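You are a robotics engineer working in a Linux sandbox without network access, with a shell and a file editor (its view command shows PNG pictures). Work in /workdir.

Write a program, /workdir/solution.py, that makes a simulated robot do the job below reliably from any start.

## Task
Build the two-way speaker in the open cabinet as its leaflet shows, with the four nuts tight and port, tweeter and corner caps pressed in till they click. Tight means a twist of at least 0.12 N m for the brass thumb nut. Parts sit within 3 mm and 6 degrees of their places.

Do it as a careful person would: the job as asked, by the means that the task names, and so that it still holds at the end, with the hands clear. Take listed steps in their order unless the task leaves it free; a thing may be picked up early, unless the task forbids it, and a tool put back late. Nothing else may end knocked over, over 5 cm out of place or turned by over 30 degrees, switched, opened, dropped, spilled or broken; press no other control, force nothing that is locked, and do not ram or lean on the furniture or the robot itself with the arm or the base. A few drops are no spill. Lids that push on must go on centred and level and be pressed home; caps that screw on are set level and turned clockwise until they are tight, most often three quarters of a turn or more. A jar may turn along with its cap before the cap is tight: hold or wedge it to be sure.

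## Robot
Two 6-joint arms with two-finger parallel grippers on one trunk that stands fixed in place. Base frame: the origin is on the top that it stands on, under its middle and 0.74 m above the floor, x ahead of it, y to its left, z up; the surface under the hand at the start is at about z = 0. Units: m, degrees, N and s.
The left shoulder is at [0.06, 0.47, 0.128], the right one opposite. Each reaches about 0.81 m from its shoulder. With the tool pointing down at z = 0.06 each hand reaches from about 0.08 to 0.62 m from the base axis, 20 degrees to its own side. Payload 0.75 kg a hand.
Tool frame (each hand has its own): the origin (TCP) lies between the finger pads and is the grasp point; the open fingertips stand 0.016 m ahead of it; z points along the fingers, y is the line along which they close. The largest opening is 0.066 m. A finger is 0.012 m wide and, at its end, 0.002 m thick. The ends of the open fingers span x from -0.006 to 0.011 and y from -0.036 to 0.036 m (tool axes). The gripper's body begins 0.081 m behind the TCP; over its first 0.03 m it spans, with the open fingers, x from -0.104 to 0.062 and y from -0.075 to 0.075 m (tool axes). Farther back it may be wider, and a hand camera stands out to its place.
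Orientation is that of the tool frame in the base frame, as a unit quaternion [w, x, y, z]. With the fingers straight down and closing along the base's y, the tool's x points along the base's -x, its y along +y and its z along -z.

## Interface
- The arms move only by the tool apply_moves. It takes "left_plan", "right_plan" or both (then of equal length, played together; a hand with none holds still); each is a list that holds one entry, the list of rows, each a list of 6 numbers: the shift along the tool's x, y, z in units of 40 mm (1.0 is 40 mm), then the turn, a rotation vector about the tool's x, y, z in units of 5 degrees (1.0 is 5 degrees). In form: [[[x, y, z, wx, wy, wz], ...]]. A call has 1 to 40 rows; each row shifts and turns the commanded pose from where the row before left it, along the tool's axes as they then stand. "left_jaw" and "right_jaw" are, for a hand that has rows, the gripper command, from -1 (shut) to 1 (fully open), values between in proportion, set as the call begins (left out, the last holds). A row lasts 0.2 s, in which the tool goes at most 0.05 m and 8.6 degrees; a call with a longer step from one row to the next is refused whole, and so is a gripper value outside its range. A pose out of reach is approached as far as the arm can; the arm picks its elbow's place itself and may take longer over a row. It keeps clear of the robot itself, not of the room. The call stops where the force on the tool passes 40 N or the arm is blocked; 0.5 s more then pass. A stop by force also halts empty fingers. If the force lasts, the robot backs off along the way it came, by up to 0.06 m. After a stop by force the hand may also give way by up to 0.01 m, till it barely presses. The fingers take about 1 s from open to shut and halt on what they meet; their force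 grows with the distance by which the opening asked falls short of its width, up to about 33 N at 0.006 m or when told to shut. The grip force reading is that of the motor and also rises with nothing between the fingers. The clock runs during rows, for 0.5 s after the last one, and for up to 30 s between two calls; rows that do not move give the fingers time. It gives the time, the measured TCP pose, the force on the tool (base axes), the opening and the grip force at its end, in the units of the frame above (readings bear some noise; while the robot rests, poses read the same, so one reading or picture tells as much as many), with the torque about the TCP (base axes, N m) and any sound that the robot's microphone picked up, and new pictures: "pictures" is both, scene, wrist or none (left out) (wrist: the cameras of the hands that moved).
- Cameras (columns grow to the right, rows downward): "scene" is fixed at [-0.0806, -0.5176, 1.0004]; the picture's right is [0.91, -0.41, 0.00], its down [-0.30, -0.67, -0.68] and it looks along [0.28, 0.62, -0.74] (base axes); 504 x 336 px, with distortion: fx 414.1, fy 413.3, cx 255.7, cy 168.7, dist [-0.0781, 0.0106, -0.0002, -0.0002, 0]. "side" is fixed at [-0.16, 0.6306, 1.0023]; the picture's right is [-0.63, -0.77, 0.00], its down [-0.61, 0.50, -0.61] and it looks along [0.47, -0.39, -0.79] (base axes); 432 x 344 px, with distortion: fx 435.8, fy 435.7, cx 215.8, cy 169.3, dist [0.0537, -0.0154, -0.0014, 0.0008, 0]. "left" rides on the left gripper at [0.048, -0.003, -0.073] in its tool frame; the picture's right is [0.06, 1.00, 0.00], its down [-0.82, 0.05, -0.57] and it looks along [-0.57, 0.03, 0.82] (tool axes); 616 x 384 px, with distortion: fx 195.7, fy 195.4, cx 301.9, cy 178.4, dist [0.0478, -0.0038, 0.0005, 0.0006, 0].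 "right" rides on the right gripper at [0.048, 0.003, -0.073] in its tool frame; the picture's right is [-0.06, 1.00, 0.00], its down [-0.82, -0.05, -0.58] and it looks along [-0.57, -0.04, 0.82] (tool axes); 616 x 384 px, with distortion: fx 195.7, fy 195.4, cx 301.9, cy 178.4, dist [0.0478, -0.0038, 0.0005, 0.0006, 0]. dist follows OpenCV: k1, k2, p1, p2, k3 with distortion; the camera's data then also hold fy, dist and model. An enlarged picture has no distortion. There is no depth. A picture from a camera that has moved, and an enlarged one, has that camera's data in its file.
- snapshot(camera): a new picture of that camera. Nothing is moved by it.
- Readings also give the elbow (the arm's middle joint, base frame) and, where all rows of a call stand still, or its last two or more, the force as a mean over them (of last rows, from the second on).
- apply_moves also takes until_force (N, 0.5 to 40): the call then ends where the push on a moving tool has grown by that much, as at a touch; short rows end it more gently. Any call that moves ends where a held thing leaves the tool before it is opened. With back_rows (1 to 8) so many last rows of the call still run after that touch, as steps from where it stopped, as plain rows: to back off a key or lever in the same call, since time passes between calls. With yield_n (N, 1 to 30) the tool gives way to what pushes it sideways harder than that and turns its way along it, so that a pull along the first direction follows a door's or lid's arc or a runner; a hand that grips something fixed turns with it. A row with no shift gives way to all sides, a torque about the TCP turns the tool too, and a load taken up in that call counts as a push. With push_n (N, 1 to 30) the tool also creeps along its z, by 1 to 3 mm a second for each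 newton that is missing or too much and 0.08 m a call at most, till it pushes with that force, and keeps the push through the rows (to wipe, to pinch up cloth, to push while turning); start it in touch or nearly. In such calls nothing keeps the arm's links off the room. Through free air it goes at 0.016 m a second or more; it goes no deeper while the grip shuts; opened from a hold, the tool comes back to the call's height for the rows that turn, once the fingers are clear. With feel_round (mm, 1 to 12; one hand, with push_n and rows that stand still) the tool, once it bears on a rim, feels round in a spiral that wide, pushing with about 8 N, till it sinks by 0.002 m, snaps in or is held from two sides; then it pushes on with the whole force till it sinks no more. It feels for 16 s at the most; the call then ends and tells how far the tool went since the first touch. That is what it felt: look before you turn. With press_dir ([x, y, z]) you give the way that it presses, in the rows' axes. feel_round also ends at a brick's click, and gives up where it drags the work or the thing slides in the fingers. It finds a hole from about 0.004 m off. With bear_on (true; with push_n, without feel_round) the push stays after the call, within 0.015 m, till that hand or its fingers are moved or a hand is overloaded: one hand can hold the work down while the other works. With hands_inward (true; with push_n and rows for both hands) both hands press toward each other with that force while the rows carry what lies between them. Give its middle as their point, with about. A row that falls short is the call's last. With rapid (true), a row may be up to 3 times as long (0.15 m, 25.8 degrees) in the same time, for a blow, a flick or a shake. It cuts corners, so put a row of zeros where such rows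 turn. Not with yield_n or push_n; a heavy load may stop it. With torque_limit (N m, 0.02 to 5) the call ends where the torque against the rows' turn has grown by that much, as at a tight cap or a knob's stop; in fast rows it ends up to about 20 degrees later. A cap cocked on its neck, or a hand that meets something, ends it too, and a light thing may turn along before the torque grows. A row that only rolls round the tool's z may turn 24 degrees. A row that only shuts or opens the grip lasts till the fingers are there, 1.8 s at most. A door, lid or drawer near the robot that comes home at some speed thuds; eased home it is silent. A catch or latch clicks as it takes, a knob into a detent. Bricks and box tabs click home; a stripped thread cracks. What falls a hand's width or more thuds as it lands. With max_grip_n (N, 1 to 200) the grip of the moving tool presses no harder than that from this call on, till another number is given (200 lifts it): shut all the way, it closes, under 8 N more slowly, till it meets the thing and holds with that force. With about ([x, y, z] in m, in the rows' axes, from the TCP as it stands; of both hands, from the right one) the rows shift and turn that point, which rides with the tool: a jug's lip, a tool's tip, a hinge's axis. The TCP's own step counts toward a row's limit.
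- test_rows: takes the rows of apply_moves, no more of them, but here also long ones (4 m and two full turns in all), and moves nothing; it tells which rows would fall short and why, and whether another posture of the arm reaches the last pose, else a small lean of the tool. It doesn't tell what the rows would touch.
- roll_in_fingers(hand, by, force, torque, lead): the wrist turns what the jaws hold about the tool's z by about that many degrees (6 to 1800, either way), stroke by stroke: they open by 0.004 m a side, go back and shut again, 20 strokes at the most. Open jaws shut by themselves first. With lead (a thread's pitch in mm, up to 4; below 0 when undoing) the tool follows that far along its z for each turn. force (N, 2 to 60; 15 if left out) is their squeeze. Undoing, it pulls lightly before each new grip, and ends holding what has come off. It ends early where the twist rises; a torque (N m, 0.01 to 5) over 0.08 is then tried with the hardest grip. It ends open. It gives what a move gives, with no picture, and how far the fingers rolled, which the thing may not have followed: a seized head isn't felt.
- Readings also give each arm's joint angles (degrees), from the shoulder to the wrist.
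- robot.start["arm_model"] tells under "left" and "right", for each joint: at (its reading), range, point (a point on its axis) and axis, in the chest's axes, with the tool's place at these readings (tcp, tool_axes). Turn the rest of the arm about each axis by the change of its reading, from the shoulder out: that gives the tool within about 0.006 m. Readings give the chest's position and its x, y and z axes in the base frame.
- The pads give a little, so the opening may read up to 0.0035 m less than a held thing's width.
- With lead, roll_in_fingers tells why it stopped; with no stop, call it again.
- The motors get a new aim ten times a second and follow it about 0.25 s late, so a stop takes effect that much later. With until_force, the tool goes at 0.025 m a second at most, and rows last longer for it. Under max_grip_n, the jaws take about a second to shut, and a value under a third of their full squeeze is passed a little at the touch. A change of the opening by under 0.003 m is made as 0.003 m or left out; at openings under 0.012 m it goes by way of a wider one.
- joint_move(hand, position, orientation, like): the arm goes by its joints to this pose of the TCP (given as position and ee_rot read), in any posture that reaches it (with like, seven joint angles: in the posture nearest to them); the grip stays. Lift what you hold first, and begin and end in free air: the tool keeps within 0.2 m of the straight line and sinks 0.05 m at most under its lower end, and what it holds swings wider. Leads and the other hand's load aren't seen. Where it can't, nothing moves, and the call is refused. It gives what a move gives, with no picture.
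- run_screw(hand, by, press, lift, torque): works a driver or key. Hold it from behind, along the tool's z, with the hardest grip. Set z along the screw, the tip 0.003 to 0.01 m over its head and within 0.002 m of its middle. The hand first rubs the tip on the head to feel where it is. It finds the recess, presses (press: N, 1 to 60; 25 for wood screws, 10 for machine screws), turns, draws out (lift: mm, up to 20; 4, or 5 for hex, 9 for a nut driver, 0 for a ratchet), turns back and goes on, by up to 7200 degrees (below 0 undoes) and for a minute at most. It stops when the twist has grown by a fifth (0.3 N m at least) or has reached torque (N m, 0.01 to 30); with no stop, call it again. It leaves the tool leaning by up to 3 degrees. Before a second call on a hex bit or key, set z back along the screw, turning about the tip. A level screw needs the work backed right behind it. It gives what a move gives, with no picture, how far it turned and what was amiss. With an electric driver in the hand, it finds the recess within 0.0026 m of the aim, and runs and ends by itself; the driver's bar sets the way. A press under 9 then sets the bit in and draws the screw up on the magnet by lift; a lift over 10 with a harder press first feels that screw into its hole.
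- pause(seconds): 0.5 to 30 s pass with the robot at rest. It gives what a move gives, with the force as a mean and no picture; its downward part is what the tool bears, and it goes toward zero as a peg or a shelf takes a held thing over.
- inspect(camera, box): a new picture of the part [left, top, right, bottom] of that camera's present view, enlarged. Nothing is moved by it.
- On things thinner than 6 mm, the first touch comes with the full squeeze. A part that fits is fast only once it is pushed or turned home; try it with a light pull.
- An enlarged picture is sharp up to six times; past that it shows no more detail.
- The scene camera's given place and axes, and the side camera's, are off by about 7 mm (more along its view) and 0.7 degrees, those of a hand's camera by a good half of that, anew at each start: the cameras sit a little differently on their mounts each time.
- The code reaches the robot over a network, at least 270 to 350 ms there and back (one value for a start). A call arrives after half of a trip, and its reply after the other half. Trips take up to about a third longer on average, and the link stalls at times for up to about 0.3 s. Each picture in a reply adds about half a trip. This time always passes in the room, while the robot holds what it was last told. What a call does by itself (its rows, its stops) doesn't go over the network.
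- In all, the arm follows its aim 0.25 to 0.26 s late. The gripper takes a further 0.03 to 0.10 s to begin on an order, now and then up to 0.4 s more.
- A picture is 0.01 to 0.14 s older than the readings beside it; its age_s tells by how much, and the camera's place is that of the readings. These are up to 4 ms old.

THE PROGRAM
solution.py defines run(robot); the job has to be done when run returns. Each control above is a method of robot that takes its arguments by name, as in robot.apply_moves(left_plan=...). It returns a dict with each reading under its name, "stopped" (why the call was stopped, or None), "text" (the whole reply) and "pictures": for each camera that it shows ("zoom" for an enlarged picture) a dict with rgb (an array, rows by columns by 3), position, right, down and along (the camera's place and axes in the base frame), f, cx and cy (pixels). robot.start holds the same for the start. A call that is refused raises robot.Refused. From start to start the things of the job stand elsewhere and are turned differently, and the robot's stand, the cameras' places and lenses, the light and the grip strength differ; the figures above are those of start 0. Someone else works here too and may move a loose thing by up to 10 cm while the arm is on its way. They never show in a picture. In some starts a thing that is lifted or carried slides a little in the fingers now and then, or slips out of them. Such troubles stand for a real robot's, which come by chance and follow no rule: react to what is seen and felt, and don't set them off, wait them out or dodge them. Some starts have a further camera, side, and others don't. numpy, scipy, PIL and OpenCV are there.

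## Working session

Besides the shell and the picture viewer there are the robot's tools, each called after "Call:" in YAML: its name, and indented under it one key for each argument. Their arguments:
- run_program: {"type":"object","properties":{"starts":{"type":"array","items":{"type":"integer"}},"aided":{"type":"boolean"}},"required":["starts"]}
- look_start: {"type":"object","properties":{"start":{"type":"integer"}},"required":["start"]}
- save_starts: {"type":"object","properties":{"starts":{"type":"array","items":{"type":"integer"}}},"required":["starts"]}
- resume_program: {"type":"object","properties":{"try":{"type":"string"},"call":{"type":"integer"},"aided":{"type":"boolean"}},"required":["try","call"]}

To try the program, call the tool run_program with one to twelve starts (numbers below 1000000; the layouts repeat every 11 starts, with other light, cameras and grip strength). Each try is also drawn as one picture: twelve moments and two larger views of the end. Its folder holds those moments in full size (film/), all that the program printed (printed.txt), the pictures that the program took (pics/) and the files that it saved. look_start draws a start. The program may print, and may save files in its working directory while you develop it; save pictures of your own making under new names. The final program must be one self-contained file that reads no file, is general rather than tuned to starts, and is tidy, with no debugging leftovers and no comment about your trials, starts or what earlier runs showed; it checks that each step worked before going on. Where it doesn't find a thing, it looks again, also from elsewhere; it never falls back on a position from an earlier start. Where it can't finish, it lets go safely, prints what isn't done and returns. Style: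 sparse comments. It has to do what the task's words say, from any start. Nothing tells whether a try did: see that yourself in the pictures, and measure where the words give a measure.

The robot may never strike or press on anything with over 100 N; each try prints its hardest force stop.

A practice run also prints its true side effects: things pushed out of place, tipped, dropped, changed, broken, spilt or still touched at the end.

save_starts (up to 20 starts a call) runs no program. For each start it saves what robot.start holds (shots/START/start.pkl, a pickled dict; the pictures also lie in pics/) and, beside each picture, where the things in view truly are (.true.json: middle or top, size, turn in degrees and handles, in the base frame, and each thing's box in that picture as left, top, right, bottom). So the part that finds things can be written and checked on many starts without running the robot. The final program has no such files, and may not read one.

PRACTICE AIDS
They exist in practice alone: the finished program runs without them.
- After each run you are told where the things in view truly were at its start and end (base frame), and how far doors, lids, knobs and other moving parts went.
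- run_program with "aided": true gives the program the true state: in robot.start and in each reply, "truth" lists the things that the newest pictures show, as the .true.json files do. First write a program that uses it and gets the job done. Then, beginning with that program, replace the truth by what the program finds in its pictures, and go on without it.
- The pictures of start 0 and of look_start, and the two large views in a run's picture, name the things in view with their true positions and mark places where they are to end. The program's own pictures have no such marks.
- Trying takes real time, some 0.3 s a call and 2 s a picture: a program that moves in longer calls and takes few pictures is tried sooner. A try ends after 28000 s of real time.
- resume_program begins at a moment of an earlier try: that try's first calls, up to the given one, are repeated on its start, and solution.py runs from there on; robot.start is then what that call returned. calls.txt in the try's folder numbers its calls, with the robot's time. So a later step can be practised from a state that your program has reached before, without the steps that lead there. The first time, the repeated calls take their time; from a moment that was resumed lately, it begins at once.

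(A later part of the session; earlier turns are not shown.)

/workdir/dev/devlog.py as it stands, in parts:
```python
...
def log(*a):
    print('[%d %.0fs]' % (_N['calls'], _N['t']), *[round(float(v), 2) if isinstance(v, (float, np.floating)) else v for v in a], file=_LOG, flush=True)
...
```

```bash
cd /workdir && cat src/p3_parts.py; sed -n 266,284p src/p5_scout.py; cat dev/near.sh; cat build.sh; cat dev/off.py; cat dev/show.py
```

```text
# ---------------------------------------------------------------- the parts

# An edge is a row: point, tangent, inward direction, and the colour change on going inward (zero: any change).
ANY = np.zeros(3)
LIGHTER = np.array([.33, .34, .33])
YELLOWER = np.array([.9, .3, -1.2])
REDDER = np.array([1., -.3, -.8])
GREENER = np.array([-1., 1., -.3])

PINS = [(x, y) for y in (-100., 100.) for x in (-60., 60.)]
STUDS = [(x, y - 40) for y in (-38., 38.) for x in (-38., 38.)]
WOOFER_HOLE, TWEETER_HOLE, PORT_HOLE = (0., -40.), (-28., 62.), (32., 62.)
FRONT = 88.8


def segment(a, b, inward, tint, count):
    a, b = np.array(a, float), np.array(b, float)
    points = a + (np.arange(count)[:, None] + .5) / count * (b - a)
    return np.c_[points, np.tile(np.r_[unit(b - a), inward, tint], (count, 1))]


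def rim(shape, z, tint, at=(0, 0), count=32, trim=0.):
    """The edge of a level disc (shape is its radius) or rectangle (its half sides)."""
    if np.isscalar(shape):
        angles = np.arange(count) * 2 * np.pi / count
        out = np.c_[np.cos(angles), np.sin(angles), np.zeros(count)]
        edges = np.c_[shape * out, np.cross(UP, out), -out, np.tile(tint, (count, 1))]
    else:
        x, y = shape
        across = max(int(count * x / (x + y) / 2), 3)
        edges = np.vstack([segment((trim - x, s * y, 0), (x - trim, s * y, 0), (0, -s, 0), tint, across)
                           for s in (-1, 1)] +
                          [segment((s * x, trim - y, 0), (s * x, y - trim, 0), (-s, 0, 0), tint,
                                   max(count // 2 - across, 3)) for s in (-1, 1)])
    edges[:, :3] += (*at, z)
    return edges


def facing(edges, eye):
    """Whether the outer side of the upright wall at each edge is turned to the eye."""
    return ((eye - edges[:, :3]) * edges[:, 6:9]).sum(1) < 0


def flanks(radius, bottom, top, eye, tint, at=(0, 0), count=5):
    """The two sides of an upright cylinder's outline."""
    to_eye = eye[:2] - at
    if norm(to_eye) < radius + .35 * abs(eye[2] - top) * min(1, 3 / (top - bottom)):
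        return np.zeros((0, 12))
    angles = np.arctan2(to_eye[1], to_eye[0]) + np.array([-1, 1]) * np.arccos(radius / norm(to_eye))
    return np.vstack([segment((*(at + radius * out), bottom), (*(at + radius * out), top), (*-out, 0), tint, count)
                      for out in np.c_[np.cos(angles), np.sin(angles)]])


def solid(shape, bottom, top, eye, tint, at=(0, 0), count=32, trim=0., crease=False):
    """The outline of a disc or box, and if asked the crease between its top and its sides."""
    upper, lower = rim(shape, top, tint, at, count, trim), rim(shape, bottom, tint, at, count, trim)
    near = facing(upper, eye)
    upper[near, 9:12] = ANY
    edges = [upper if crease else upper[~near], lower[near]]
    if np.isscalar(shape) and top - bottom > 4:
        edges.append(flanks(shape, bottom, top, eye, tint, at, 3))
    return np.vstack(edges)


def rounded(shape, height, radius, eye, tint):
    """The outline of a box with rounded edges. Short upright edges are left out: shadows blur them."""
    middle, half = UP * height / 2, np.r_[shape, height / 2] - radius
    axes, edges = np.diag(half), []
    for k, i, j in [(0, 1, 2), (1, 2, 0)] + [(2, 0, 1)] * (height > 35):
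        for a, b in ((-1, -1), (-1, 1), (1, -1), (1, 1)):
            if (a * (eye - middle)[i] > half[i]) != (b * (eye - middle)[j] > half[j]):
                centre, along = middle + a * axes[i] + b * axes[j], axes[k] * (1 - 1 / half[k])
                edges.append(segment(centre - along, centre + along, ANY, tint, int(9 + half[k] / 4)))
    edges = np.vstack(edges)
    inward = unit(np.cross(edges[:, 3:6], eye - edges[:, :3]))
    inward *= np.sign((inward * (middle - edges[:, :3])).sum(1))[:, None]
    edges[:, :3] -= radius * inward
    edges[:, 6:9] = inward
    return edges


def covered(edges, eye, shape, z, at=(0, 0)):
    """Whether the sight line to each edge passes through a level disc or rectangle above it."""
    points = edges[:, :3]
    hit = points[:, :2] + (eye - points)[:, :2] * (z - points[:, 2:]) / (eye[2] - points[:, 2:]) - at
    inside = norm(hit) < shape if np.isscalar(shape) else (abs(hit) < shape).all(1)
    return inside & (points[:, 2] < z)


def beside(edges, eye, shape, z, at=(0, 0)):
    return edges[~covered(edges, eye, shape, z, at)]


def bore(radius, bottom, top, eye, tint, at=(0, 0), count=32):
    """The outline of what is seen through a hole."""
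    upper, lower = rim(radius, top, tint, at, count), rim(radius, bottom, tint, at, count)
    return np.vstack([upper[facing(upper, eye)], lower[covered(lower, eye, radius - .1, top, at)]])


def finger_edges(opening):
    def model(eye):
        edges = []
        for side in (-1, 1):
            half = opening / 2
            edges += [segment((8.23, side * (half + 1.53), 16), (15.4, side * (half + 17.5), -20), (-1, 0, 0),
                              -LIGHTER, 16),
                      segment((8.23, side * (half - .07), 16), (-1.8, side * (half - .07), 16), (0, side, 0),
                              -LIGHTER, 8),
                      segment((-1.8, side * (half - .07), 16), (-16.04, side * (half + 3.93), -24), (0, side, 0),
                              -LIGHTER, 16)]
        return np.vstack(edges)
    model.past_fingers = False
    return model


def cabinet_edges(eye):
    inner = []
    for side in (-1, 1):
        inner += [rim(6.2, 12, -YELLOWER, (side * 39, -48), 12),
                  rim((21.1, 33.1), 14.6, -LIGHTER, (side * 26, 60), 20, 3),
                  rim((24.2, 36.2), 14.6, LIGHTER, (side * 26, 60), 20, 5)]
    inner = np.vstack(inner)
    return np.vstack([rim((69.9, 109.8), 80, YELLOWER, count=80, trim=12),
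                      rim((61., 101.), 80, -LIGHTER, count=80, trim=12), inner[covered(inner, eye, (60, 100), 80)]])


def baffle_edges(eye):
    holes = [(40., WOOFER_HOLE, 48), (17.5, TWEETER_HOLE, 24), (16.4, PORT_HOLE, 24)]
    return np.vstack([solid((70., 110.), 0, 8, eye, -YELLOWER, count=72, trim=4)] +
                     [bore(radius, 0, 8, eye, YELLOWER, at, count) for radius, at, count in holes])


def board_edges(eye):
    plate = np.vstack([solid((46., 28.), 0, 1.6, eye, GREENER, count=64, trim=2)] +
                      [bore(3.26, 0, 1.6, eye, -GREENER, (x, 0), 12) for x in (-39, 39)])
    return np.vstack([beside(beside(plate, eye, 18, 24.5), eye, 18, 13), solid(17., 22.65, 24.5, eye, ANY)])


def foam(shape, height):
    return lambda eye: rounded(shape, height, 2.5, eye, .5 * LIGHTER - .6 * YELLOWER)


def batten(shape, height):
    return lambda eye: rounded(shape, height, 2.3, eye, REDDER)


def tweeter_edges(eye):
    lower = rim(24.95, 15.5, ANY)
    return np.vstack([rim(24.95, 22.5, -YELLOWER), lower[facing(lower, eye)], rim(14.85, 23.5, -LIGHTER)])


def port_edges(eye):
    tube = np.vstack([solid(15.7, 1, 37, eye, -LIGHTER), flanks(15.7, 4, 24, eye, -LIGHTER)])
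    throat = rim(13.4, 44.2, YELLOWER)
    return np.vstack([rim(20.93, 48.1, -YELLOWER), beside(tube, eye, 22, 40), throat[~facing(throat, eye)]])


def woofer_edges(eye):
    return np.vstack([beside(rim((46.9, 46.9), 45, ANY, count=64, trim=2), eye, 42.5, 49),
                      solid(41.75, 45, 49, eye, -LIGHTER), beside(rim(32.6, 45.2, YELLOWER), eye, 12, 52)] +
                     [rim(3.33, 45, ANY, (x, y + 40), 12) for x, y in STUDS])


def washer_edges(eye):
    return np.vstack([solid(8., 0, 5, eye, REDDER, crease=True), rim(3.3, 5, -LIGHTER, count=12)])


def nut_edges(eye):
    return np.vstack([solid(10.6, 3.2, 12, eye, .7 * YELLOWER + .4 * LIGHTER, crease=True),
                      rim(2.8, 12, -LIGHTER, count=12)])


def cap_edges(eye):
    return solid(9., 0, 12.1, eye, -YELLOWER)


def stud_edges(eye):
    centre, angles = UP * 105.5, np.linspace(-1.3, 1.3, 14)[:, None]
    side = unit(np.cross(UP, eye))
    out = np.cos(angles) * unit(np.cross(eye - centre, side)) + np.sin(angles) * side
    tip = np.c_[centre + 2.5 * out, unit(np.cross(eye - centre, out)), -out, np.zeros((14, 3))]
    return np.vstack([tip, flanks(2.5, 97, 105.5, eye, ANY, count=9)])


def pin_edges(eye):
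    shoulder = rim(3., 94.8, ANY, count=20)
    return np.vstack([rim(1.7, 97, ANY, count=16), shoulder[~facing(shoulder, eye)], flanks(3., 89, 94.8, eye, ANY)])


def plain(model):
    """The model for any background: its edges may change colour in any way."""
    return lambda eye: model(eye) * (np.arange(12) < 9)


def moved(model, T):
    """The model of something that stands at T."""
    def placed(eye):
        edges = model(app(inv(T), eye))
        return np.c_[app(T, edges[:, :3]), edges[:, 3:6] @ T[:3, :3].T, edges[:, 6:9] @ T[:3, :3].T, edges[:, 9:]]
    return placed


def stacked(cylinders, rings, tint):
    """The model, from any side, of cylinders (radius, bottom, top) on one axis with rings (radius, z) as edges."""
    circles = np.vstack([rim(radius, z, ANY, count=int(12 * np.sqrt(radius))) for radius, z in rings])

    def depth(points, eye):
        ray, nearest = points - eye, np.full(len(points), np.inf)
        a, b = (ray[:, :2] ** 2).sum(1) + 1e-9, ray[:, :2] @ eye[:2]
        for radius, bottom, top in cylinders:
            root = b * b - a * (eye[:2] @ eye[:2] - radius ** 2)
            wall = (np.outer([-1, 1], np.sqrt(abs(root))) - b) / a
            ends = np.sort(np.outer([bottom - eye[2], top - eye[2]], 1 / (ray[:, 2] + 1e-9)), 0)
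            enter, leave = np.maximum(wall[0], ends[0]), np.minimum(wall[1], ends[1])
            nearest = np.where((root > 0) & (enter < leave), np.minimum(nearest, enter), nearest)
        return (nearest - 1) * norm(ray)

    def model(eye):
        edges = np.vstack([circles] + [flanks(radius + .02, bottom, top, eye, ANY, count=int(2 + (top - bottom) / 3))
                                       for radius, bottom, top in cylinders])
        edges = edges[depth(edges[:, :3], eye) > -.5]
        side = unit(np.cross(edges[:, 3:6], eye - edges[:, :3]))
        this, that = (np.isfinite(depth(edges[:, :3] + by * side, eye)) for by in (.7, -.7))
        edges[:, 6:9] = np.where(this[:, None], side, -side)
        edges[this != that, 9:12] = tint
        return edges
    return model


class Kind:
    """shape is a radius or two half sides. It looks the same after a turn by period (0: after any turn).

    The fingertips take it at hold, closing along that frame's y on a part of it that is width wide."""

    def __init__(self, name, shape, height, edges=None, period=0., count=0, hold=None, width=0.):
        self.name, self.shape, self.height, self.edges, self.period = name, shape, height, edges, period
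        self.count, self.hold, self.width = count, hold, width
        self.part, self.stances, self.body, self.righted, self.likeness = self, [self], np.eye(4), None, edges

    def turns(self, fine=15 * DEG):
        return np.arange(0, 2 * np.pi - 1e-6, self.period or fine)

    def spins(self, fine=15 * DEG):
        """The turns of the hand at which it can be taken."""
        return self.turns(fine) if self.period <= np.pi else np.array([0, np.pi])

    def may_lie(self, body, shape, height, edges, period, hold, width):
        """Adds a way to lie after a fall. Tipping its +x side up brings the part to the stance added before."""
        stance = Kind(self.name, shape, height, edges, period, 0, pose(hold), width)
        stance.part, stance.body, stance.righted = self, body, self.stances[-1]
        self.stances.append(stance)

    def may_roll(self, cylinders, rings, tint, *stances):
        """A round part may lie on its side or its head. A stance is a lean, a height to hold at and a width."""
        self.likeness = stacked(cylinders, rings, tint)
        corners = np.array([(side * radius, 0, z) for radius, *ends in cylinders for z in ends for side in (-1, 1)])
        for lean, along, width in stances:
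            R, on_side = turn(1, lean * DEG), lean < 180
            low, high = (corners @ R.T).min(0), (corners @ R.T).max(0)
            body = pose((-(low[0] + high[0]) / 2, 0, -low[2]), R)
            self.may_lie(body, ((high[0] - low[0]) / 2, self.shape) if on_side else self.shape, high[2] - low[2],
                         moved(self.likeness, body), 2 * np.pi * on_side,
                         app(body, (0, 0, along)) - 2.5 * on_side * UP, width)

    def may_topple(self, box, first, second):
        """A box may stand on an end, or lie on its third face. first and second are the holds for these."""
        (x, y), z = self.shape, self.height / 2
        middle = pose(-z * UP)
        self.may_lie(pose(x * UP, turn(1, np.pi / 2)) @ middle, (z, y), 2 * x, box((z, y), 2 * x), np.pi, first, 2 * y)
        self.may_lie(pose(y * UP, turn(1, np.pi / 2) @ turn(2, np.pi / 2) @ turn(1, np.pi / 2)) @ middle, (x, z), 2 * y,
                     box((x, z), 2 * y), np.pi, second, 2 * z)


CABINET = Kind("cabinet", (70, 110), 97, cabinet_edges, 2 * np.pi)
BAFFLE = Kind("baffle", (70, 110), 28, baffle_edges, 2 * np.pi, 1, flat(-17, 21.9, 1.6, 15.35 * DEG), 48.3)
WOOFER = Kind("woofer", (47, 47), 56, woofer_edges, np.pi / 2, 1, flat(0, 0, 36), 20)
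BOARD = Kind("crossover", (46, 28), 25, board_edges, np.pi, 1, flat(0, 0, 16), 34)
BLOCK = Kind("damping block", (32, 20), 30, foam((32, 20), 30), np.pi, 2, flat(0, 0, 22.5), 40)
BRACE = Kind("brace", (60.5, 6), 30, batten((60.5, 6), 30), np.pi, 1, flat(-16, 0, 5), 12)
TWEETER = Kind("tweeter", 25., 27, tweeter_edges, 0, 1, flat(0, 0, 17), 50)
PORT = Kind("port", 21., 48, port_edges, 0, 1, flat(0, 0, 42), 42)
NUT = Kind("thumb nut", 10.6, 12, nut_edges, 0, 4, flat(0, 0, 5), 21.2)
WASHER = Kind("washer", 8., 5, washer_edges, 0, 4, flat(0, 0, 1.2), 16)
CAP = Kind("corner cap", 9., 13, cap_edges, 0, 4, flat(0, 0, 4.5), 18)
KIT = [BAFFLE, WOOFER, BOARD, BLOCK, BRACE, TWEETER, PORT, NUT, WASHER, CAP]

BLOCK.may_topple(foam, (4, 0, 50), (14, 0, 26))
BRACE.may_topple(batten, (3, 0, 92), (34, 0, 5))
TWEETER.may_roll([(15.2, 0, 1.5), (16.7, 1.5, 15.5), (25, 15.5, 22.5), (8, 22.5, 28.5)],
                 [(15.2, 0), (25, 15.5), (25, 22.5), (14.85, 23)],
                 -YELLOWER, (57, 16.5, 50), (90, 10, 33.4), (180, 10, 33.4))
PORT.may_roll([(15.7, 0, 40), (21, 40, 48)], [(15.7, 0), (13.4, 0), (21, 40), (21, 48)],
              -LIGHTER, (82.5, 41.5, 42), (180, 14, 31.4))
NUT.may_roll([(5.9, 0, 3.2), (10.6, 3.2, 12)], [(5.9, 0), (3.5, 0), (2.8, .45), (10.6, 3.2), (10.6, 12), (2.8, 12)],
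             .7 * YELLOWER + .4 * LIGHTER, (90, 5.6, 21.2), (180, 7.6, 21.2))
CAP.may_roll([(9, 0, 12.3)], [(9, 0), (4.15, 0), (3.05, .45), (9, 12.3)], -YELLOWER, (90, 5.3, 18), (180, 7.6, 18))


class Thing:
    def __init__(self, kind, T, view=None):
        self.kind, self.T, self.view = kind, T, view
        self.height, self.failed, self.examined = kind.height, [], False

    def corners(self, T=None, margin=0.):
        """Points round its foot and its top."""
        shape = np.add(self.kind.shape, margin)
        ring = rim(shape, 0, ANY, count=8)[:, :2] * 1.08 if np.isscalar(shape) else \
            np.array([(x, y) for x in (-1, 0, 1) for y in (-1, 0, 1) if x or y]) * shape
        return app(self.T if T is None else T, [(x, y, z) for z in (0, self.height) for x, y in ring])

    def distance(self, points):
        local, shape = app(inv(self.T), points), self.kind.shape
        if np.isscalar(shape):
            aside = norm(local[..., :2]) - shape
        else:
            beyond = abs(local[..., :2]) - shape
            aside = norm(np.maximum(beyond, 0)) + np.minimum(beyond.max(-1), 0)
        above = np.maximum(local[..., 2] - self.height, -local[..., 2])
        return np.hypot(np.maximum(aside, 0), np.maximum(above, 0)) + np.minimum(np.maximum(aside, above), 0)

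        if found.share < .7:
            found = self.comb(view, guess, stray or 7)
        keep('speaker', view, T=found.T, fitted=[(t.kind.name, t.T) for t in self.fitted])
        log('speaker', found.share, found.rough, found.count, gap(guess, found.T)[:3], gap(guess, found.T)[3:] / DEG)
        if found.rough > (.55 if self.has(BAFFLE) and not stray else .7) and found.count > (40 if stray else 24):
            self.cabinet.T = found.T
            return True
        return False

    # The fixed camera is too far off to tell where the speaker is, but it tells well how far it has moved.

    def watch(self, stray, free=2e-4):
        arm, error = self.left, np.eye(4) if self.scene_error is None else self.scene_error
        guess = error @ levelled(self.cabinet.T)
        view = self.look(None, self.cabinet.corners(guess, stray + 12), 1)
        view.hide(app(error @ arm.tool, hand_points(arm.opening)))
        if arm.held:
            view.hide(arm.held.corners(error @ arm.tool @ arm.grip))
        found = self.comb(view, guess, stray, free)
#!/bin/bash
cd /workdir/runs; for d in $1_*; do echo -n "== $d: "; awk '/\] not in/{n++} /=== state/{if(n)printf "%s x%d; ",$5,n; n=0} END{print ""}' $d/log.txt; grep "SETBACK\|NOT SEATED\|slid \[\|passed its limit\|TROUBLE\|not tight\|blocked" $d/log.txt | cut -c1-140; done
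#!/bin/bash
cd /workdir; cat src/p*.py dev/devlog.py dev/$1.py > solution.py; python3 -m py_compile solution.py
# offline harness: loads the src parts and rebuilds views from kept pickles
import sys,glob,pickle,os,time
for f in sorted(glob.glob('/workdir/src/p*.py')): exec(compile(open(f).read(),f,'exec'))
np.set_printoptions(precision=2,suppress=True,linewidth=200)
def log(*a): pass
def keep(*a,**k): pass
class FakeRobot: start=pickle.load(open('/workdir/shots/0/start.pkl','rb'))
def load(f):
    d=pickle.load(open(f,'rb')); v=View.__new__(View)
    v.image=d['rgb'] if 'rgb' in d else cv2.imdecode(d['jpg'],1); v.size=np.array(v.image.shape[1::-1]); v.f,v.centre,v.k,v.stated=d['f'],d['centre'],d['k'],d['stated']; v.blurs={}; v.screens=d.get('screens',[]); v.arm=None; v.d=d
    if 'side' in d:
        v.arm=Arm(FakeRobot,d['side']); v.arm.mount,v.arm.offset,v.arm.stated_mount=d['mount'],d['offset'],d['stated_mount']; v.opening=d['opening']; v.arm.base=d.get('base',np.eye(4)); v.arm.table=d.get('table')
    return v
def draw(v,T,model,im=None,sc=1,col=(0,0,255),frame=None):
    if im is None: im=cv2.resize(v.image[:,:,::-1].copy(),None,fx=sc,fy=sc,interpolation=cv2.INTER_CUBIC)
    C=(inv(v.eye) if frame is None else frame)@T; E=visible_edges(v,C,model)
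    for p in v.project(app(C,E[:,:3])): cv2.circle(im,(int((p[0]+.5)*sc*16-8),int((p[1]+.5)*sc*16-8)),16,col,-1,cv2.LINE_AA,4)
    return im
def tile(ims,nc,sc=1,out='/tmp/m.png'):
    h=max(i.shape[0] for i in ims); w=max(i.shape[1] for i in ims); M=np.zeros((-(-len(ims)//nc)*h,nc*w,3),np.uint8)
    for k,i in enumerate(ims): M[k//nc*h:k//nc*h+i.shape[0],k%nc*w:k%nc*w+i.shape[1]]=i
    cv2.imwrite(out,cv2.resize(M,None,fx=sc,fy=sc,interpolation=cv2.INTER_AREA))
KINDS={'cabinet':CABINET,'board':BOARD,'block':BLOCK,'brace':BRACE,'baffle':BAFFLE,'tweeter':TWEETER,'tube':PORT,'woofer':WOOFER,'washer':WASHER,'nut':NUT,'cap':CAP}
SURVEYS=['/workdir/runs/009_start7']+[f'/workdir/runs/010_start{k}' for k in(0,3,5,6,8,9)]
def truths(tr):
    return [Thing(KINDS[t['name'].split()[-1]],flat(t['centre'][0]*1000,t['centre'][1]*1000,12 if 'baffle' in t['name'] else 0,t['yaw']*DEG)) for t in tr if t['name'].split()[-1] in KINDS]

NAMES={k.name:k for k in KIT+[CABINET]}
# usage: show.py cols scale run:call[,call...]   draws kept views with their fits
exec(open('/workdir/dev/off.py').read())
RAW=os.environ.get('RAW')
def overlay(f,sc=1):
    v=load(f); d=v.d; nm=os.path.basename(f)[:-4]
    k=NAMES[d['kind']].stances[d.get('stance',0)] if 'kind' in d else None
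    if RAW: im=cv2.resize(v.image[:,:,::-1].copy(),None,fx=sc,fy=sc)
    elif 'held' in nm: im=draw(v,d['grip'],k.edges,frame=inv(v.arm.mount),sc=sc)
    elif 'speaker' in nm:
        B=Builder(FakeRobot); B.fitted=[Thing(NAMES[n],T) for n,T in d['fitted']]; im=draw(v,d['T'],B.speaker_edges,sc=sc)
    elif 'post' in d: im=draw(v,d['T'],globals()[d['post']],sc=sc)
    elif 'kind' in d: im=draw(v,d['T'],k.likeness if 'examine' in nm else k.edges,sc=sc)
    else: im=cv2.resize(v.image[:,:,::-1].copy(),None,fx=sc,fy=sc)
    cv2.putText(im,f.split('/')[-3][4:]+' '+nm,(4,14),0,.5,(0,255,255),1); return im
if __name__=='__main__':
    fs=[]
    for arg in sys.argv[3:]:
        run,calls=arg.split(':'); run=glob.glob(f'/workdir/runs/{run}')[0]
        for c in calls.split(','): fs+=sorted(glob.glob(f'{run}/k/{int(c):04d}_*'))
    tile([overlay(f) for f in fs],int(sys.argv[1]),float(sys.argv[2]))
```

```bash
cd /workdir && grep -n "" runs/036_start88/log.txt | awk -F'[][]' '{print}' | grep -n "\[3[5-9][0-9]\]" | cut -c1-210 | head -70
```

```text
(no output)
```

```bash
cd /workdir && head -c 1500 runs/036_start88/log.txt; echo; cat dev/devlog.py; cat dev/full.py; cat dev/part.py
```

```text
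[5 7s] cal left 0 fingers 0.68 cab 0.97 228
[5 7s] adj 0.86 [377.44 304.62   0.  ] -92.45
[7 12s] cal left 1 fingers 0.89 cab 0.94 146
[7 12s] adj 13.6 [372.04 305.12   0.  ] -91.41
[9 18s] cal left 2 fingers 0.88 cab 0.98 154
[9 18s] adj 19.66 [371.37 306.91   0.  ] -91.7
[11 23s] cal left 3 fingers 0.94 cab 0.96 218
[13 28s] cal left 4 fingers 0.74 cab 0.96 186
[15 33s] cal left 5 fingers 0.91 cab 0.97 166
[17 38s] cal left 6 fingers 0.96 cab 0.98 192
[19 44s] cal left 7 fingers 0.95 cab 0.96 177
[22 53s] cal right 0 fingers 0.69 cab 0.91 193
[22 53s] adj 24.14 [371.29 307.47   0.  ] -91.35
[24 58s] cal right 1 fingers 0.78 cab 0.93 185
[24 58s] adj 24.14 [371.17 307.55   0.  ] -91.4
[26 63s] cal right 2 fingers 0.96 cab 0.97 218
[26 63s] adj 24.14 [371.35 307.67   0.  ] -91.37
[28 70s] cal right 3 fingers 0.84 cab 0.95 208
[30 75s] cal right 4 fingers 0.9 cab 0.96 219
[32 80s] cal right 5 fingers 0.64 cab 0.95 201
[34 86s] cal right 6 fingers 0.82 cab 0.89 178
[35 92s] adj 24.14 [371.72 307.91   0.  ] -91.27
[35 92s] adj 1.9 [371.8  307.85   0.  ] -91.27
[36 92s] watch 51 0.96 0.98 255 [ 5.33 -8.35 -4.09] [-0.52  0.36 -0.71]
[59 136s] leaflet 284.0 0.74 111 [536.14 293.23   0.91] 0.02
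[59 136s] identify baffle [(2.6, array([388., 514.]))]
[59 136s] identify woofer [(2.72, array([367., 149.]))]
[59 136s] identify crossover [(2.53, array([ 78., 142.]))]
[59 136s] identify damping block [(2.78, array([477., 117.])), (2.7, array([250., 181.]))]
[59 136s] identify brace [(2.59,


import pickle, time, traceback, os
np.set_printoptions(precision=2, suppress=True, linewidth=200)
_LOG = open('log.txt', 'a')
_T0 = time.time()
_N = dict(keep=0, calls=0, t=0.)
def log(*a):
    print('[%d %.0fs]' % (_N['calls'], _N['t']), *[round(float(v), 2) if isinstance(v, (float, np.floating)) else v for v in a], file=_LOG, flush=True)
def keep(name, view, **more):
    a = view.arm
    d = dict(jpg=cv2.imencode('.png', view.image)[1], f=view.f, centre=view.centre, k=view.k, stated=view.stated, eye=view.eye, screens=view.screens, **more)
    if a: d.update(side=a.side, opening=view.opening, mount=a.mount, offset=a.offset, base=a.base, stated_mount=a.stated_mount, table=a.table)
    os.makedirs('k', exist_ok=True)
    pickle.dump(d, open('k/%04d_%s.pkl' % (_N['calls'], name), 'wb'))
class Spy:
    def __init__(self, robot): self._r = robot; self.start = robot.start; self.Refused = robot.Refused
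    def __getattr__(self, name):
        def call(**k):
            r = getattr(self._r, name)(**k); _N['calls'] += 1; _N['t'] = r.get('time', _N['t'])
            extra = {key: v for key, v in r.items() if not key.startswith(('left', 'right', 'chest')) and not key.startswith(('stopped in', 'stops so')) and key not in ('time', 'pictures', 'text', 'truth') and v}
            if extra: log('  ~', name, str(extra)[:400])
            return r
        return call
def save_state(B, tag):
    arms = {a.side: dict(base=a.base, offset=a.offset, mount=a.mount, stated_mount=a.stated_mount, command=a.command, table=a.table, grip=a.grip, held=a.held and a.held.kind.name, mount_samples=a.mount_samples[:8]) for a in (B.left, B.right)}
    os.makedirs('st', exist_ok=True)
    pickle.dump(dict(arms=arms, leaflet=B.leaflet.__dict__, things=[(t.kind.name, t.T) for t in B.things], fitted=[(t.kind.name, t.T) for t in B.fitted], scene_error=B.scene_error, rests=[t.T for t in B.rests], calls=_N['calls'], pics=B.robot.start['pictures']), open('st/%04d_%s.pkl' % (_N['calls'], tag), 'wb'))
    log('=== state', tag, 'wall', round(time.time() - _T0))
def load_state(B, f):
    d = pickle.load(open(f, 'rb')); names = {k.name: k for k in KIT + [CABINET]}
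    for a in (B.left, B.right):
        s = d['arms'][a.side]; a.__dict__.update(s); a.held = s['held'] and Thing(names[s['held']], np.eye(4))
    B.leaflet.__dict__.update(d['leaflet']); B.things = [Thing(names[n], T) for n, T in d['things']]; B.cabinet = B.things[0]
    B.fitted = [Thing(names[n], T) for n, T in d['fitted']]; B.scene_error = d.get('scene_error'); B.rests = [Thing(BAFFLE, T) for T in d.get('rests', [])]; B.cabinet.height = 110 if B.has(BAFFLE) else 97; _N['calls'] = d['calls']
def resumed(robot, f):
    f = __import__('glob').glob('/workdir/runs/' + f)[0]
    start = dict(robot.pause(seconds=.5)); start['pictures'] = pickle.load(open(f, 'rb'))['pics']; robot.start = start
    B = Builder(robot); load_state(B, f); _N['calls'] += 1
    return B
real_run = run
def run(robot):
    try: main(Spy(robot))
    except Exception: log(traceback.format_exc()[-900:]); print('EXC')
def main(robot):
    prepare, install = Builder.prepare, Builder.install
    def p(B): prepare(B); save_state(B, 'survey')
    def i(B, seat):
        try: install(B, seat)
        except Trouble as t: log('TROUBLE', t); raise
        save_state(B, seat.kind.name.split()[-1])
    Builder.prepare, Builder.install = p, i
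    try: real_run(robot)
    finally: Builder.prepare, Builder.install = prepare, install
def main(robot):
    f, n = open('/workdir/dev/resume.txt').read().split()
    B = resumed(robot, f)
    try:
        for seat in SEATS[len(B.fitted):int(n)]:
            B.install(seat); save_state(B, seat.kind.name.split()[-1])
        print('DONE')
    except Trouble as t:
        log('TROUBLE', t); print('TROUBLE', len(B.fitted), t)
    B.withdraw(B.left); B.withdraw(B.right)
```

```bash
cd /workdir && cat > dev/lg.sh <<'E'
#!/bin/bash
# usage: lg.sh run from to [width]
awk -v a=$2 -v b=$3 '{n=substr($1,2)+0; if(n>=a&&n<=b)print}' /workdir/runs/$1/log.txt | grep -v "  settle" | cut -c1-${4:-190}
E
chmod +x dev/lg.sh; dev/lg.sh 036_start88 360 400 260
```

```text
[360 666s] sight woofer 0.94 93 [-0.12  0.05 -0.27]
[364 674s] take woofer left spin 270.0 pitch 0.0 skew 0.0 cant 0.0 room 21.21 miss 0.54 high 0.65
[365 675s] shut 19.4 32.8
[368 678s] held woofer 0.84 61 [-0.36  0.32 -0.02] [0.42 0.16 0.12]
[370 683s] held woofer 0.85 62 [ 0.03 -0.14  0.05] [-0.23 -0.05 -0.02]
[371 683s] watch 5 0.77 0.98 212 [-0.17 -0.18 -0.01] [-0.   -0.   -0.05]
[374 687s] held woofer 0.95 69 [-0.01 -0.09  0.04] [-0.14  0.02 -0.04]
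[378 695s] lower 12.8 [-1.47  1.22  0.99] [2.1, -0.4, 0.9] 19.4
[379 695s] held woofer 0.92 67 [-0.01  0.05  0.01] [0.1  0.03 0.04]
[380 698s] lower 0.8 [-1.28  0.78 -0.12] [1.3, 0.1, 1.3] 19.4
[381 699s] lower -2.0 [-1.55  0.83  2.09] [-3.0, 2.4, 5.1] 19.4
[382 701s]   ~ apply_moves {'stopped': 'stopped in row 3 (left hand): the force on the tool passed its limit at 51 N (the readings are from after the stop); the commanded pose is now the measured one'}
[385 704s] speaker 0.8 0.92 192 [-0.94 -0.6   0.01] [-0.   -0.   -1.44]
[386 704s] seat both 0.94 [0.17 0.21 0.02] 0.91 [0.19 0.26 0.13]
[386 704s] seat woofer 0.94 93 [0.17 0.21 0.02] [ 0.   -0.    0.44]
[386 704s] === state woofer wall 739
[388 711s] sight washer 0.98 62 [ 0.24 -0.44  0.38]
[395 723s] take washer left spin 300.0 pitch 0.0 skew 0.0 cant 0.0 room 23.59 miss 0.58 high 1.14
[396 724s] shut 14.4 33.0
[399 727s] held washer 0.89 34 [-1.02  0.28  0.3 ] [-0.69  0.42  0.  ]
```

```bash
cd /workdir && dev/lg.sh 036_start84 300 420 170 | grep -v "~ apply"
```

```text
[304 628s] lower 8.3 [0.03 0.21 1.21] [-1.0, 0.2, 4.7] 47.9
[305 628s] held tweeter 1.0 64 [ 0.03 -0.22  0.04] [-0.1  -0.01 -0.  ]
[306 630s] lower -0.7 [ 0.56  0.9  10.13] [-2.4, 2.6, 24.9] 47.9
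[306 630s] not in
[310 636s] held tweeter 1.0 64 [0.01 0.13 0.07] [-0.24 -0.03  0.  ]
[311 636s] speaker 0.82 0.91 82 [0.16 0.35 0.01] [-0.   -0.    0.11]
[314 640s] held tweeter 1.0 64 [ 0.01 -0.    0.  ] [-0.02  0.   -0.  ]
[315 640s] speaker 0.79 0.9 74 [0.04 0.1  0.01] [ 0.   -0.   -0.19]
[325 658s] lower 8.3 [-0.28  0.72  1.47] [-0.7, -1.0, 1.6] 47.9
[326 658s] held tweeter 1.0 65 [ 0.03 -0.27  0.09] [-0.24  0.01 -0.  ]
[327 661s] lower -0.7 [-0.08  0.5  10.62] [-1.4, 2.2, 23.2] 47.5
[327 661s] not in
[331 667s] held tweeter 1.0 64 [0.   0.13 0.06] [-0.39 -0.01 -0.  ]
[332 667s] speaker 0.82 0.93 80 [-0.08 -0.4   0.01] [ 0.   -0.    0.27]
[335 671s] held tweeter 1.0 64 [ 0.   -0.02  0.02] [-0.06  0.01 -0.  ]
[336 671s] speaker 0.75 0.9 70 [-0.11 -0.01 -0.  ] [-0.   -0.   -0.14]
[346 690s] lower 8.3 [ 1.25 -0.22  1.96] [2.2, -1.5, 3.5] 47.5
[347 690s] held tweeter 1.0 63 [-0.01 -0.21  0.05] [-0.09  0.05 -0.  ]
[348 693s] lower -0.7 [ 1.22 -0.38 10.74] [-3.1, 1.5, 20.7] 47.5
[348 693s] not in
[352 699s] held tweeter 1.0 64 [0.03 0.14 0.04] [-0.2  -0.01 -0.  ]
[353 699s] speaker 0.81 0.91 77 [-0.06 -0.11  0.01] [-0.   -0.    0.19]
[356 702s] held tweeter 1.0 64 [ 0.   -0.02  0.02] [-0.04  0.01 -0.  ]
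[357 702s] speaker 0.75 0.9 69 [-0.02 -0.18  0.01] [ 0.   -0.   -0.18]
[367 722s] lower 8.3 [-1.28  0.77  2.03] [-3.1, 0.1, 2.1] 47.5
[368 722s] held tweeter 1.0 63 [-0.01 -0.21  0.04] [-0.08  0.05 -0.  ]
[369 725s] lower -0.7 [-0.74  1.07 11.05] [-0.5, 2.8, 22.6] 47.5
[369 725s] not in
[371 728s] SETBACK the tweeter would not go in
[374 736s] held tweeter 1.0 64 [0.02 0.15 0.02] [-0.18  0.09 -0.  ]
[376 740s] set down tweeter [110.09 190.17  -0.03]
[380 744s] watch 5 0.86 0.97 256 [ 0.59  0.58 -0.01] [-0.   -0.01  0.52]
[382 748s] speaker 0.93 0.98 202 [ 0.37 -0.09 -0.02] [ 0.    0.   -0.21]
[384 753s] sight tweeter 0.99 73 [-0.02 -0.63 -1.13]
[388 761s] take tweeter left spin 15.0 pitch 0.0 skew 0.0 cant 0.0 room 26.06 miss 0.3 high 0.62
[389 762s] shut 48.5 33.0
[392 766s] held tweeter 0.99 68 [0.36 0.22 0.  ] [ 0.14 -0.23  0.  ]
[394 772s] held tweeter 0.97 67 [ 0.   -0.01  0.04] [-0.06 -0.04 -0.  ]
[395 772s] speaker 0.85 0.98 104 [-0.68 -0.44  0.  ] [-0.    0.   -0.06]
[398 776s] held tweeter 0.99 68 [-0.02 -0.    0.03] [-0.01  0.02 -0.  ]
[399 776s] speaker 0.86 0.96 97 [-0.23  0.15 -0.  ] [-0.    0.    0.02]
[409 796s] lower 8.3 [0.52 0.22 3.73] [-1.2, -0.4, 6.4] 48.5
[409 796s] not in
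[413 801s] held tweeter 0.97 67 [-0.57  0.   -0.06] [-0.    1.87 -0.  ]
[414 801s] speaker 0.85 0.97 104 [0.52 0.38 0.02] [-0.   -0.    0.04]
[417 805s] held tweeter 1.0 69 [-0.12 -0.01  0.08] [-0.03  0.22 -0.  ]
[418 805s] speaker 0.84 0.96 92 [-0.16 -0.11  0.01] [ 0.   -0.   -0.08]
```

```bash
cd /workdir && dev/lg.sh 036_start84 262 304 170 | grep -v "~ apply"; dev/lg.sh 036_start84 420 450 170 | grep -v "~ apply"; python3 dev/show.py 2 1 036_start84:305,315,395,399
```

```text
[262 540s] held baffle 0.84 59 [ 0.07 -0.02 -0.11] [-0.1   0.3   0.03]
[263 543s] lower -1.4 [-0.81 -0.34  1.52] [2.1, -1.6, 9.9] 47.9
[264 544s] lower -2.0 [-0.81 -0.34  2.12] [0.9, 0.6, 10.4] 47.9
[268 549s] speaker 0.95 0.95 143 [-1.19 -0.46  0.02] [-0.    0.    0.01]
[269 549s] seat both 0.81 [0.04 0.04 0.03] 0.83 [-0.02  0.04  0.48]
[269 549s] seat baffle 0.81 87 [0.04 0.04 0.03] [ 0.01 -0.    0.03]
[269 549s] === state baffle wall 553
[271 555s] sight tweeter 0.99 74 [ -4.44 -10.09  -1.49]
[273 561s] sight tweeter 0.99 74 [ 2.25  3.84 -0.04]
[283 591s] take tweeter left spin 60.0 pitch 0.0 skew 0.0 cant 0.0 room 28.6 miss 2.68 high -12.22
[284 593s] shut 48.2 33.1
[287 596s] held tweeter 0.98 63 [ 7.68 -0.14 -1.41] [-0.84  0.35 -0.  ]
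[289 606s] held tweeter 0.95 61 [ 0.11 -0.01  0.08] [-0.06 -0.25  0.  ]
[290 606s] speaker 0.81 0.85 83 [-0.31 -0.16 -0.01] [-0.    0.    0.15]
[293 609s] held tweeter 1.0 64 [ 0.02 -0.    0.  ] [-0.02 -0.01 -0.  ]
[294 609s] speaker 0.79 0.9 76 [-0.59 -0.2  -0.  ] [-0.    0.   -0.56]
[304 628s] lower 8.3 [0.03 0.21 1.21] [-1.0, 0.2, 4.7] 47.9
[422 814s] lower 8.3 [0.27 0.69 0.79] [1.2, -1.3, 3.5] 48.5
[423 814s] held tweeter 1.0 69 [-0.07 -0.07  0.05] [ 0.03  0.12 -0.  ]
[424 816s] lower -0.7 [1.53 0.94 1.51] [1.9, 0.6, 7.5] 48.5
[436 836s] press [-28.2   61.92  75.73] [-1.4, 0.6, 14.3] 39.6
[437 838s] press [-28.6   61.33  74.64] [0.5, -0.7, 18.0] 39.6
[441 842s] speaker 0.73 0.87 155 [ 0.22 -0.3   0.02] [ 0.   -0.   -0.17]
[442 842s] seat both 0.97 [ 0.23  0.17 -0.  ] 0.99 [ 0.32  0.18 -0.13]
[442 842s] seat tweeter 0.97 73 [ 0.23  0.17 -0.  ] [ 0.  0. -0.]
[442 842s] === state tweeter wall 804
[445 854s] sight port 0.8 45 [0.29 0.32 0.75]
```

View /tmp/m.png

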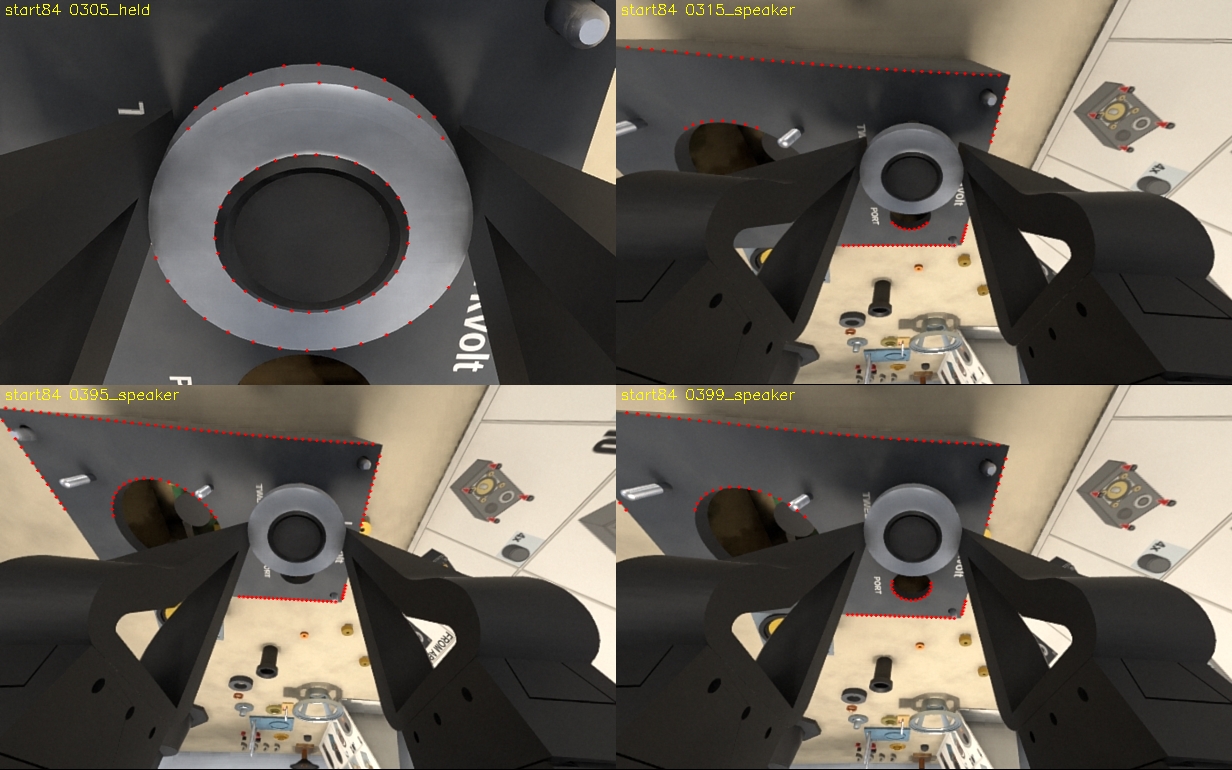

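```bash
cd /workdir && awk '{n=substr($1,2)+0; if(n>=269&&n<=290)print}' runs/036_start84/log.txt | cut -c1-260; grep -h "identify tweeter" runs/036_start84/log.txt; sed -n 270,286p runs/036_start84/calls.txt | cut -c1-200; echo; grep -h "\] take " runs/03[036]_*/log.txt | awk '{h=$NF; if(h<-2||h>2.5) print}' | cut -c1-150
```

```text
[269 549s] seat both 0.81 [0.04 0.04 0.03] 0.83 [-0.02  0.04  0.48]
[269 549s] seat baffle 0.81 87 [0.04 0.04 0.03] [ 0.01 -0.    0.03]
[269 549s] === state baffle wall 553
[271 555s] sight tweeter 0.99 74 [ -4.44 -10.09  -1.49]
[273 561s] sight tweeter 0.99 74 [ 2.25  3.84 -0.04]
[277 569s]   settle [ 1.27 -0.19 -1.11] [ 0.01  0.1  -0.4   0.2   0.62  0.2 ] [ 48.69  57.37  33.59   6.41  87.51 108.54]
[280 578s]   settle [ -2.66   2.72 -18.13] [-0.02 -0.63 -2.22 -0.03  1.52  0.07] [ 48.66  56.64  31.77   6.18  88.4  108.41]
[283 591s]   settle [ 2.04 -1.73 12.22] [-0.02  0.53  1.31  0.17 -0.97 -0.07] [ 48.67  57.79  35.3    6.37  85.91 108.27]
[283 591s] take tweeter left spin 60.0 pitch 0.0 skew 0.0 cant 0.0 room 28.6 miss 2.68 high -12.22
[284 593s] shut 48.2 33.1
[287 596s] held tweeter 0.98 63 [ 7.68 -0.14 -1.41] [-0.84  0.35 -0.  ]
[289 606s] held tweeter 0.95 61 [ 0.11 -0.01  0.08] [-0.06 -0.25  0.  ]
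[290 606s] speaker 0.81 0.85 83 [-0.31 -0.16 -0.01] [-0.    0.    0.15]
[59 140s] identify tweeter [(2.94, array([436.,  25.]))]
270 554.7 s apply_moves
271 555.1 s inspect
272 561.0 s apply_moves
273 561.4 s inspect
274 563.2 s apply_moves
275 564.7 s apply_moves
276 566.6 s apply_moves
277 569.1 s apply_moves
278 570.4 s apply_moves
279 573.3 s apply_moves
280 577.8 s apply_moves
281 579.5 s apply_moves
282 584.1 s apply_moves
283 591.2 s apply_moves
284 593.2 s apply_moves
285 594.6 s apply_moves
286 596.4 s apply_moves

[358 670s] take port left spin 120.0 pitch 0.0 room 34.04 miss 2.18 high 3.3
[572 1019s] take washer left spin 285.0 pitch 0.0 room 7.65 miss 1.6 high 2.64
[88 207s] take crossover left spin 0.0 pitch 0.0 room 31.96 miss 2.8 high -2.41
[653 1194s] take thumb nut left spin 270.0 pitch 0.0 room 37.27 miss 3.09 high 3.41
[134 291s] take damping block left spin 180.0 pitch 0.0 room 21.27 miss 1.38 high -2.37
[721 1326s] take thumb nut left spin 285.0 pitch 0.0 room 6.25 miss 1.85 high -3.53
[137 283s] take damping block left spin 180.0 pitch -12.0 room 13.29 miss 1.35 high -3.35
[439 795s] take washer left spin 285.0 pitch 0.0 room 13.46 miss 2.95 high 3.45
[899 1672s] take thumb nut right spin 30.0 pitch -12.0 room 20.65 miss 1.21 high 2.77
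[144 295s] take damping block right spin 0.0 pitch -33.0 room 59.43 miss 0.93 high -3.03
[627 1096s] take thumb nut left spin 240.0 pitch 0.0 room 3.57 miss 1.62 high 4.25
[557 977s] take washer left spin 195.0 pitch 0.0 skew 0.0 cant 0.0 room 48.93 miss 0.55 high 2.59
[155 315s] take damping block right spin 0.0 pitch -46.0 skew 12.0 cant 0.0 room 8.25 miss 0.13 high 3.09
[283 548s] take tweeter left spin 225.0 pitch 0.0 skew 0.0 cant 0.0 room 28.54 miss 0.86 high -2.01
[272 527s] take tweeter right spin 30.0 pitch -46.0 skew 0.0 cant 0.0 room 15.94 miss 1.08 high 3.85
[347 631s] take port right spin 45.0 pitch -12.0 skew 0.0 cant 0.0 room 50.46 miss 0.44 high 5.15
[482 849s] take washer left spin 300.0 pitch 0.0 skew 0.0 cant 0.0 room 56.2 miss 0.71 high 3.3
[879 1613s] take thumb nut right spin 270.0 pitch 0.0 skew 0.0 cant 0.0 room 60.11 miss 1.02 high 3.82
[174 352s] take damping block right spin 0.0 pitch -40.0 skew -24.0 cant 0.0 room 49.74 miss 0.4 high -2.26
[109 250s] take damping block left spin 0.0 pitch -12.0 skew 0.0 cant 0.0 room 17.42 miss 1.05 high -2.92
[283 591s] take tweeter left spin 60.0 pitch 0.0 skew 0.0 cant 0.0 room 28.6 miss 2.68 high -12.22
[317 605s] take tweeter left spin 180.0 pitch 0.0 skew 0.0 cant 0.0 room 19.63 miss 2.55 high 3.47
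[782 1482s] take thumb nut right spin 45.0 pitch 0.0 skew 0.0 cant 0.0 room 15.03 miss 1.3 high 2.78
```

```bash
cd /workdir && grep -c "NOT SEATED" runs/03[036]_*/log.txt | grep -v ":0"; dev/lg.sh 036_start82 715 775 230 | grep -v "~ apply" | sed 's/np.float64//g'; echo; dev/lg.sh 036_start91 725 765 230 | grep -v "~ apply"
```

```text
runs/030_start63/log.txt:1
runs/030_start66/log.txt:2
runs/030_start67/log.txt:1
runs/033_start72/log.txt:1
runs/036_start82/log.txt:1
runs/036_start91/log.txt:1
[717 1337s] stroke [-0.74  1.33 -2.37]
[721 1350s] stroke [-1.89  0.77 -2.67]
[731 1370s] stroke [-2.06 -0.93 -3.04]
[741 1391s] stroke [-1.07 -2.07  0.33]
[751 1405s] speaker 0.37 0.45 41 [-2.79  6.8  -0.  ] [-0.  -0.  -3.8]
[752 1405s] watch 5 0.4 0.57 175 [-1.54 14.59 -0.  ] [-0.   -0.   -3.78]
[753 1405s] watch 119 0.88 0.93 388 [-0.38 29.2   0.11] [-0.   -0.   -3.94]
[755 1422s] speaker 0.79 0.93 238 [-0.87  0.01 -0.  ] [-0.   -0.   -0.14]
[757 1425s] speaker 0.82 0.93 187 [ 0.1  -0.27 -0.02] [-0.    0.    0.39]
[758 1425s] seat both 0.8 [ 0.34  0.2  -0.  ] 0.91 [ 0.35  0.2  -0.91]
[758 1425s] seat thumb nut 0.8 35 [ 0.34  0.2  -0.  ] [ 0.  0. -0.]
[758 1425s] NOT SEATED False
[759 1428s] stroke [ 0.81 -0.32 31.76]
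[766 1440s] stroke [-0.56  0.26 -0.92]
[772 1447s] tight [0.2, 0.2, 0.11, 0.16, 0.29]
[775 1451s] speaker 0.64 0.79 96 [-0.53 -0.26 -0.02] [-0.   -0.   -0.31]

[731 1356s] stroke [-2.87 -2.89 -0.51]
[741 1371s] speaker 0.33 0.41 59 [ 1.38 -4.79  0.  ] [ 0.   0.  -2.3]
[742 1371s] watch 5 0.3 0.47 126 [ 2.34 10.62  0.  ] [-0.  -0.  -2.2]
[743 1371s] watch 119 0.9 0.94 377 [ 3.09 32.42 -0.4 ] [-0.   -0.   -2.23]
[745 1388s] speaker 0.88 0.92 300 [1.07 0.7  0.  ] [-0.   -0.    0.04]
[747 1391s] speaker 0.95 0.96 195 [-0.77 -0.88 -0.  ] [-0.    0.   -0.22]
[748 1391s] seat both 0.89 [ 0.11  0.25 -0.  ] 0.98 [ 0.09  0.23 -0.47]
[748 1391s] seat thumb nut 0.89 39 [ 0.11  0.25 -0.  ] [-0.  0. -0.]
[748 1391s] NOT SEATED False
[749 1394s] stroke [-0.51  0.52 32.64]
[756 1406s] stroke [ 0.23 -0.3  -0.21]
[760 1411s] tight [0.19, 0.22, 0.25]
[763 1414s] speaker 0.74 0.95 128 [ 0.32  0.55 -0.01] [-0.  -0.   0.4]
[764 1414s] seat both 0.97 [-0.51  0.09 -0.  ] 0.98 [-0.53  0.1  -0.28]
[764 1414s] seat thumb nut 0.97 61 [-0.51  0.09 -0.  ] [-0. -0. -0.]
[764 1414s] === state nut wall 1585
```

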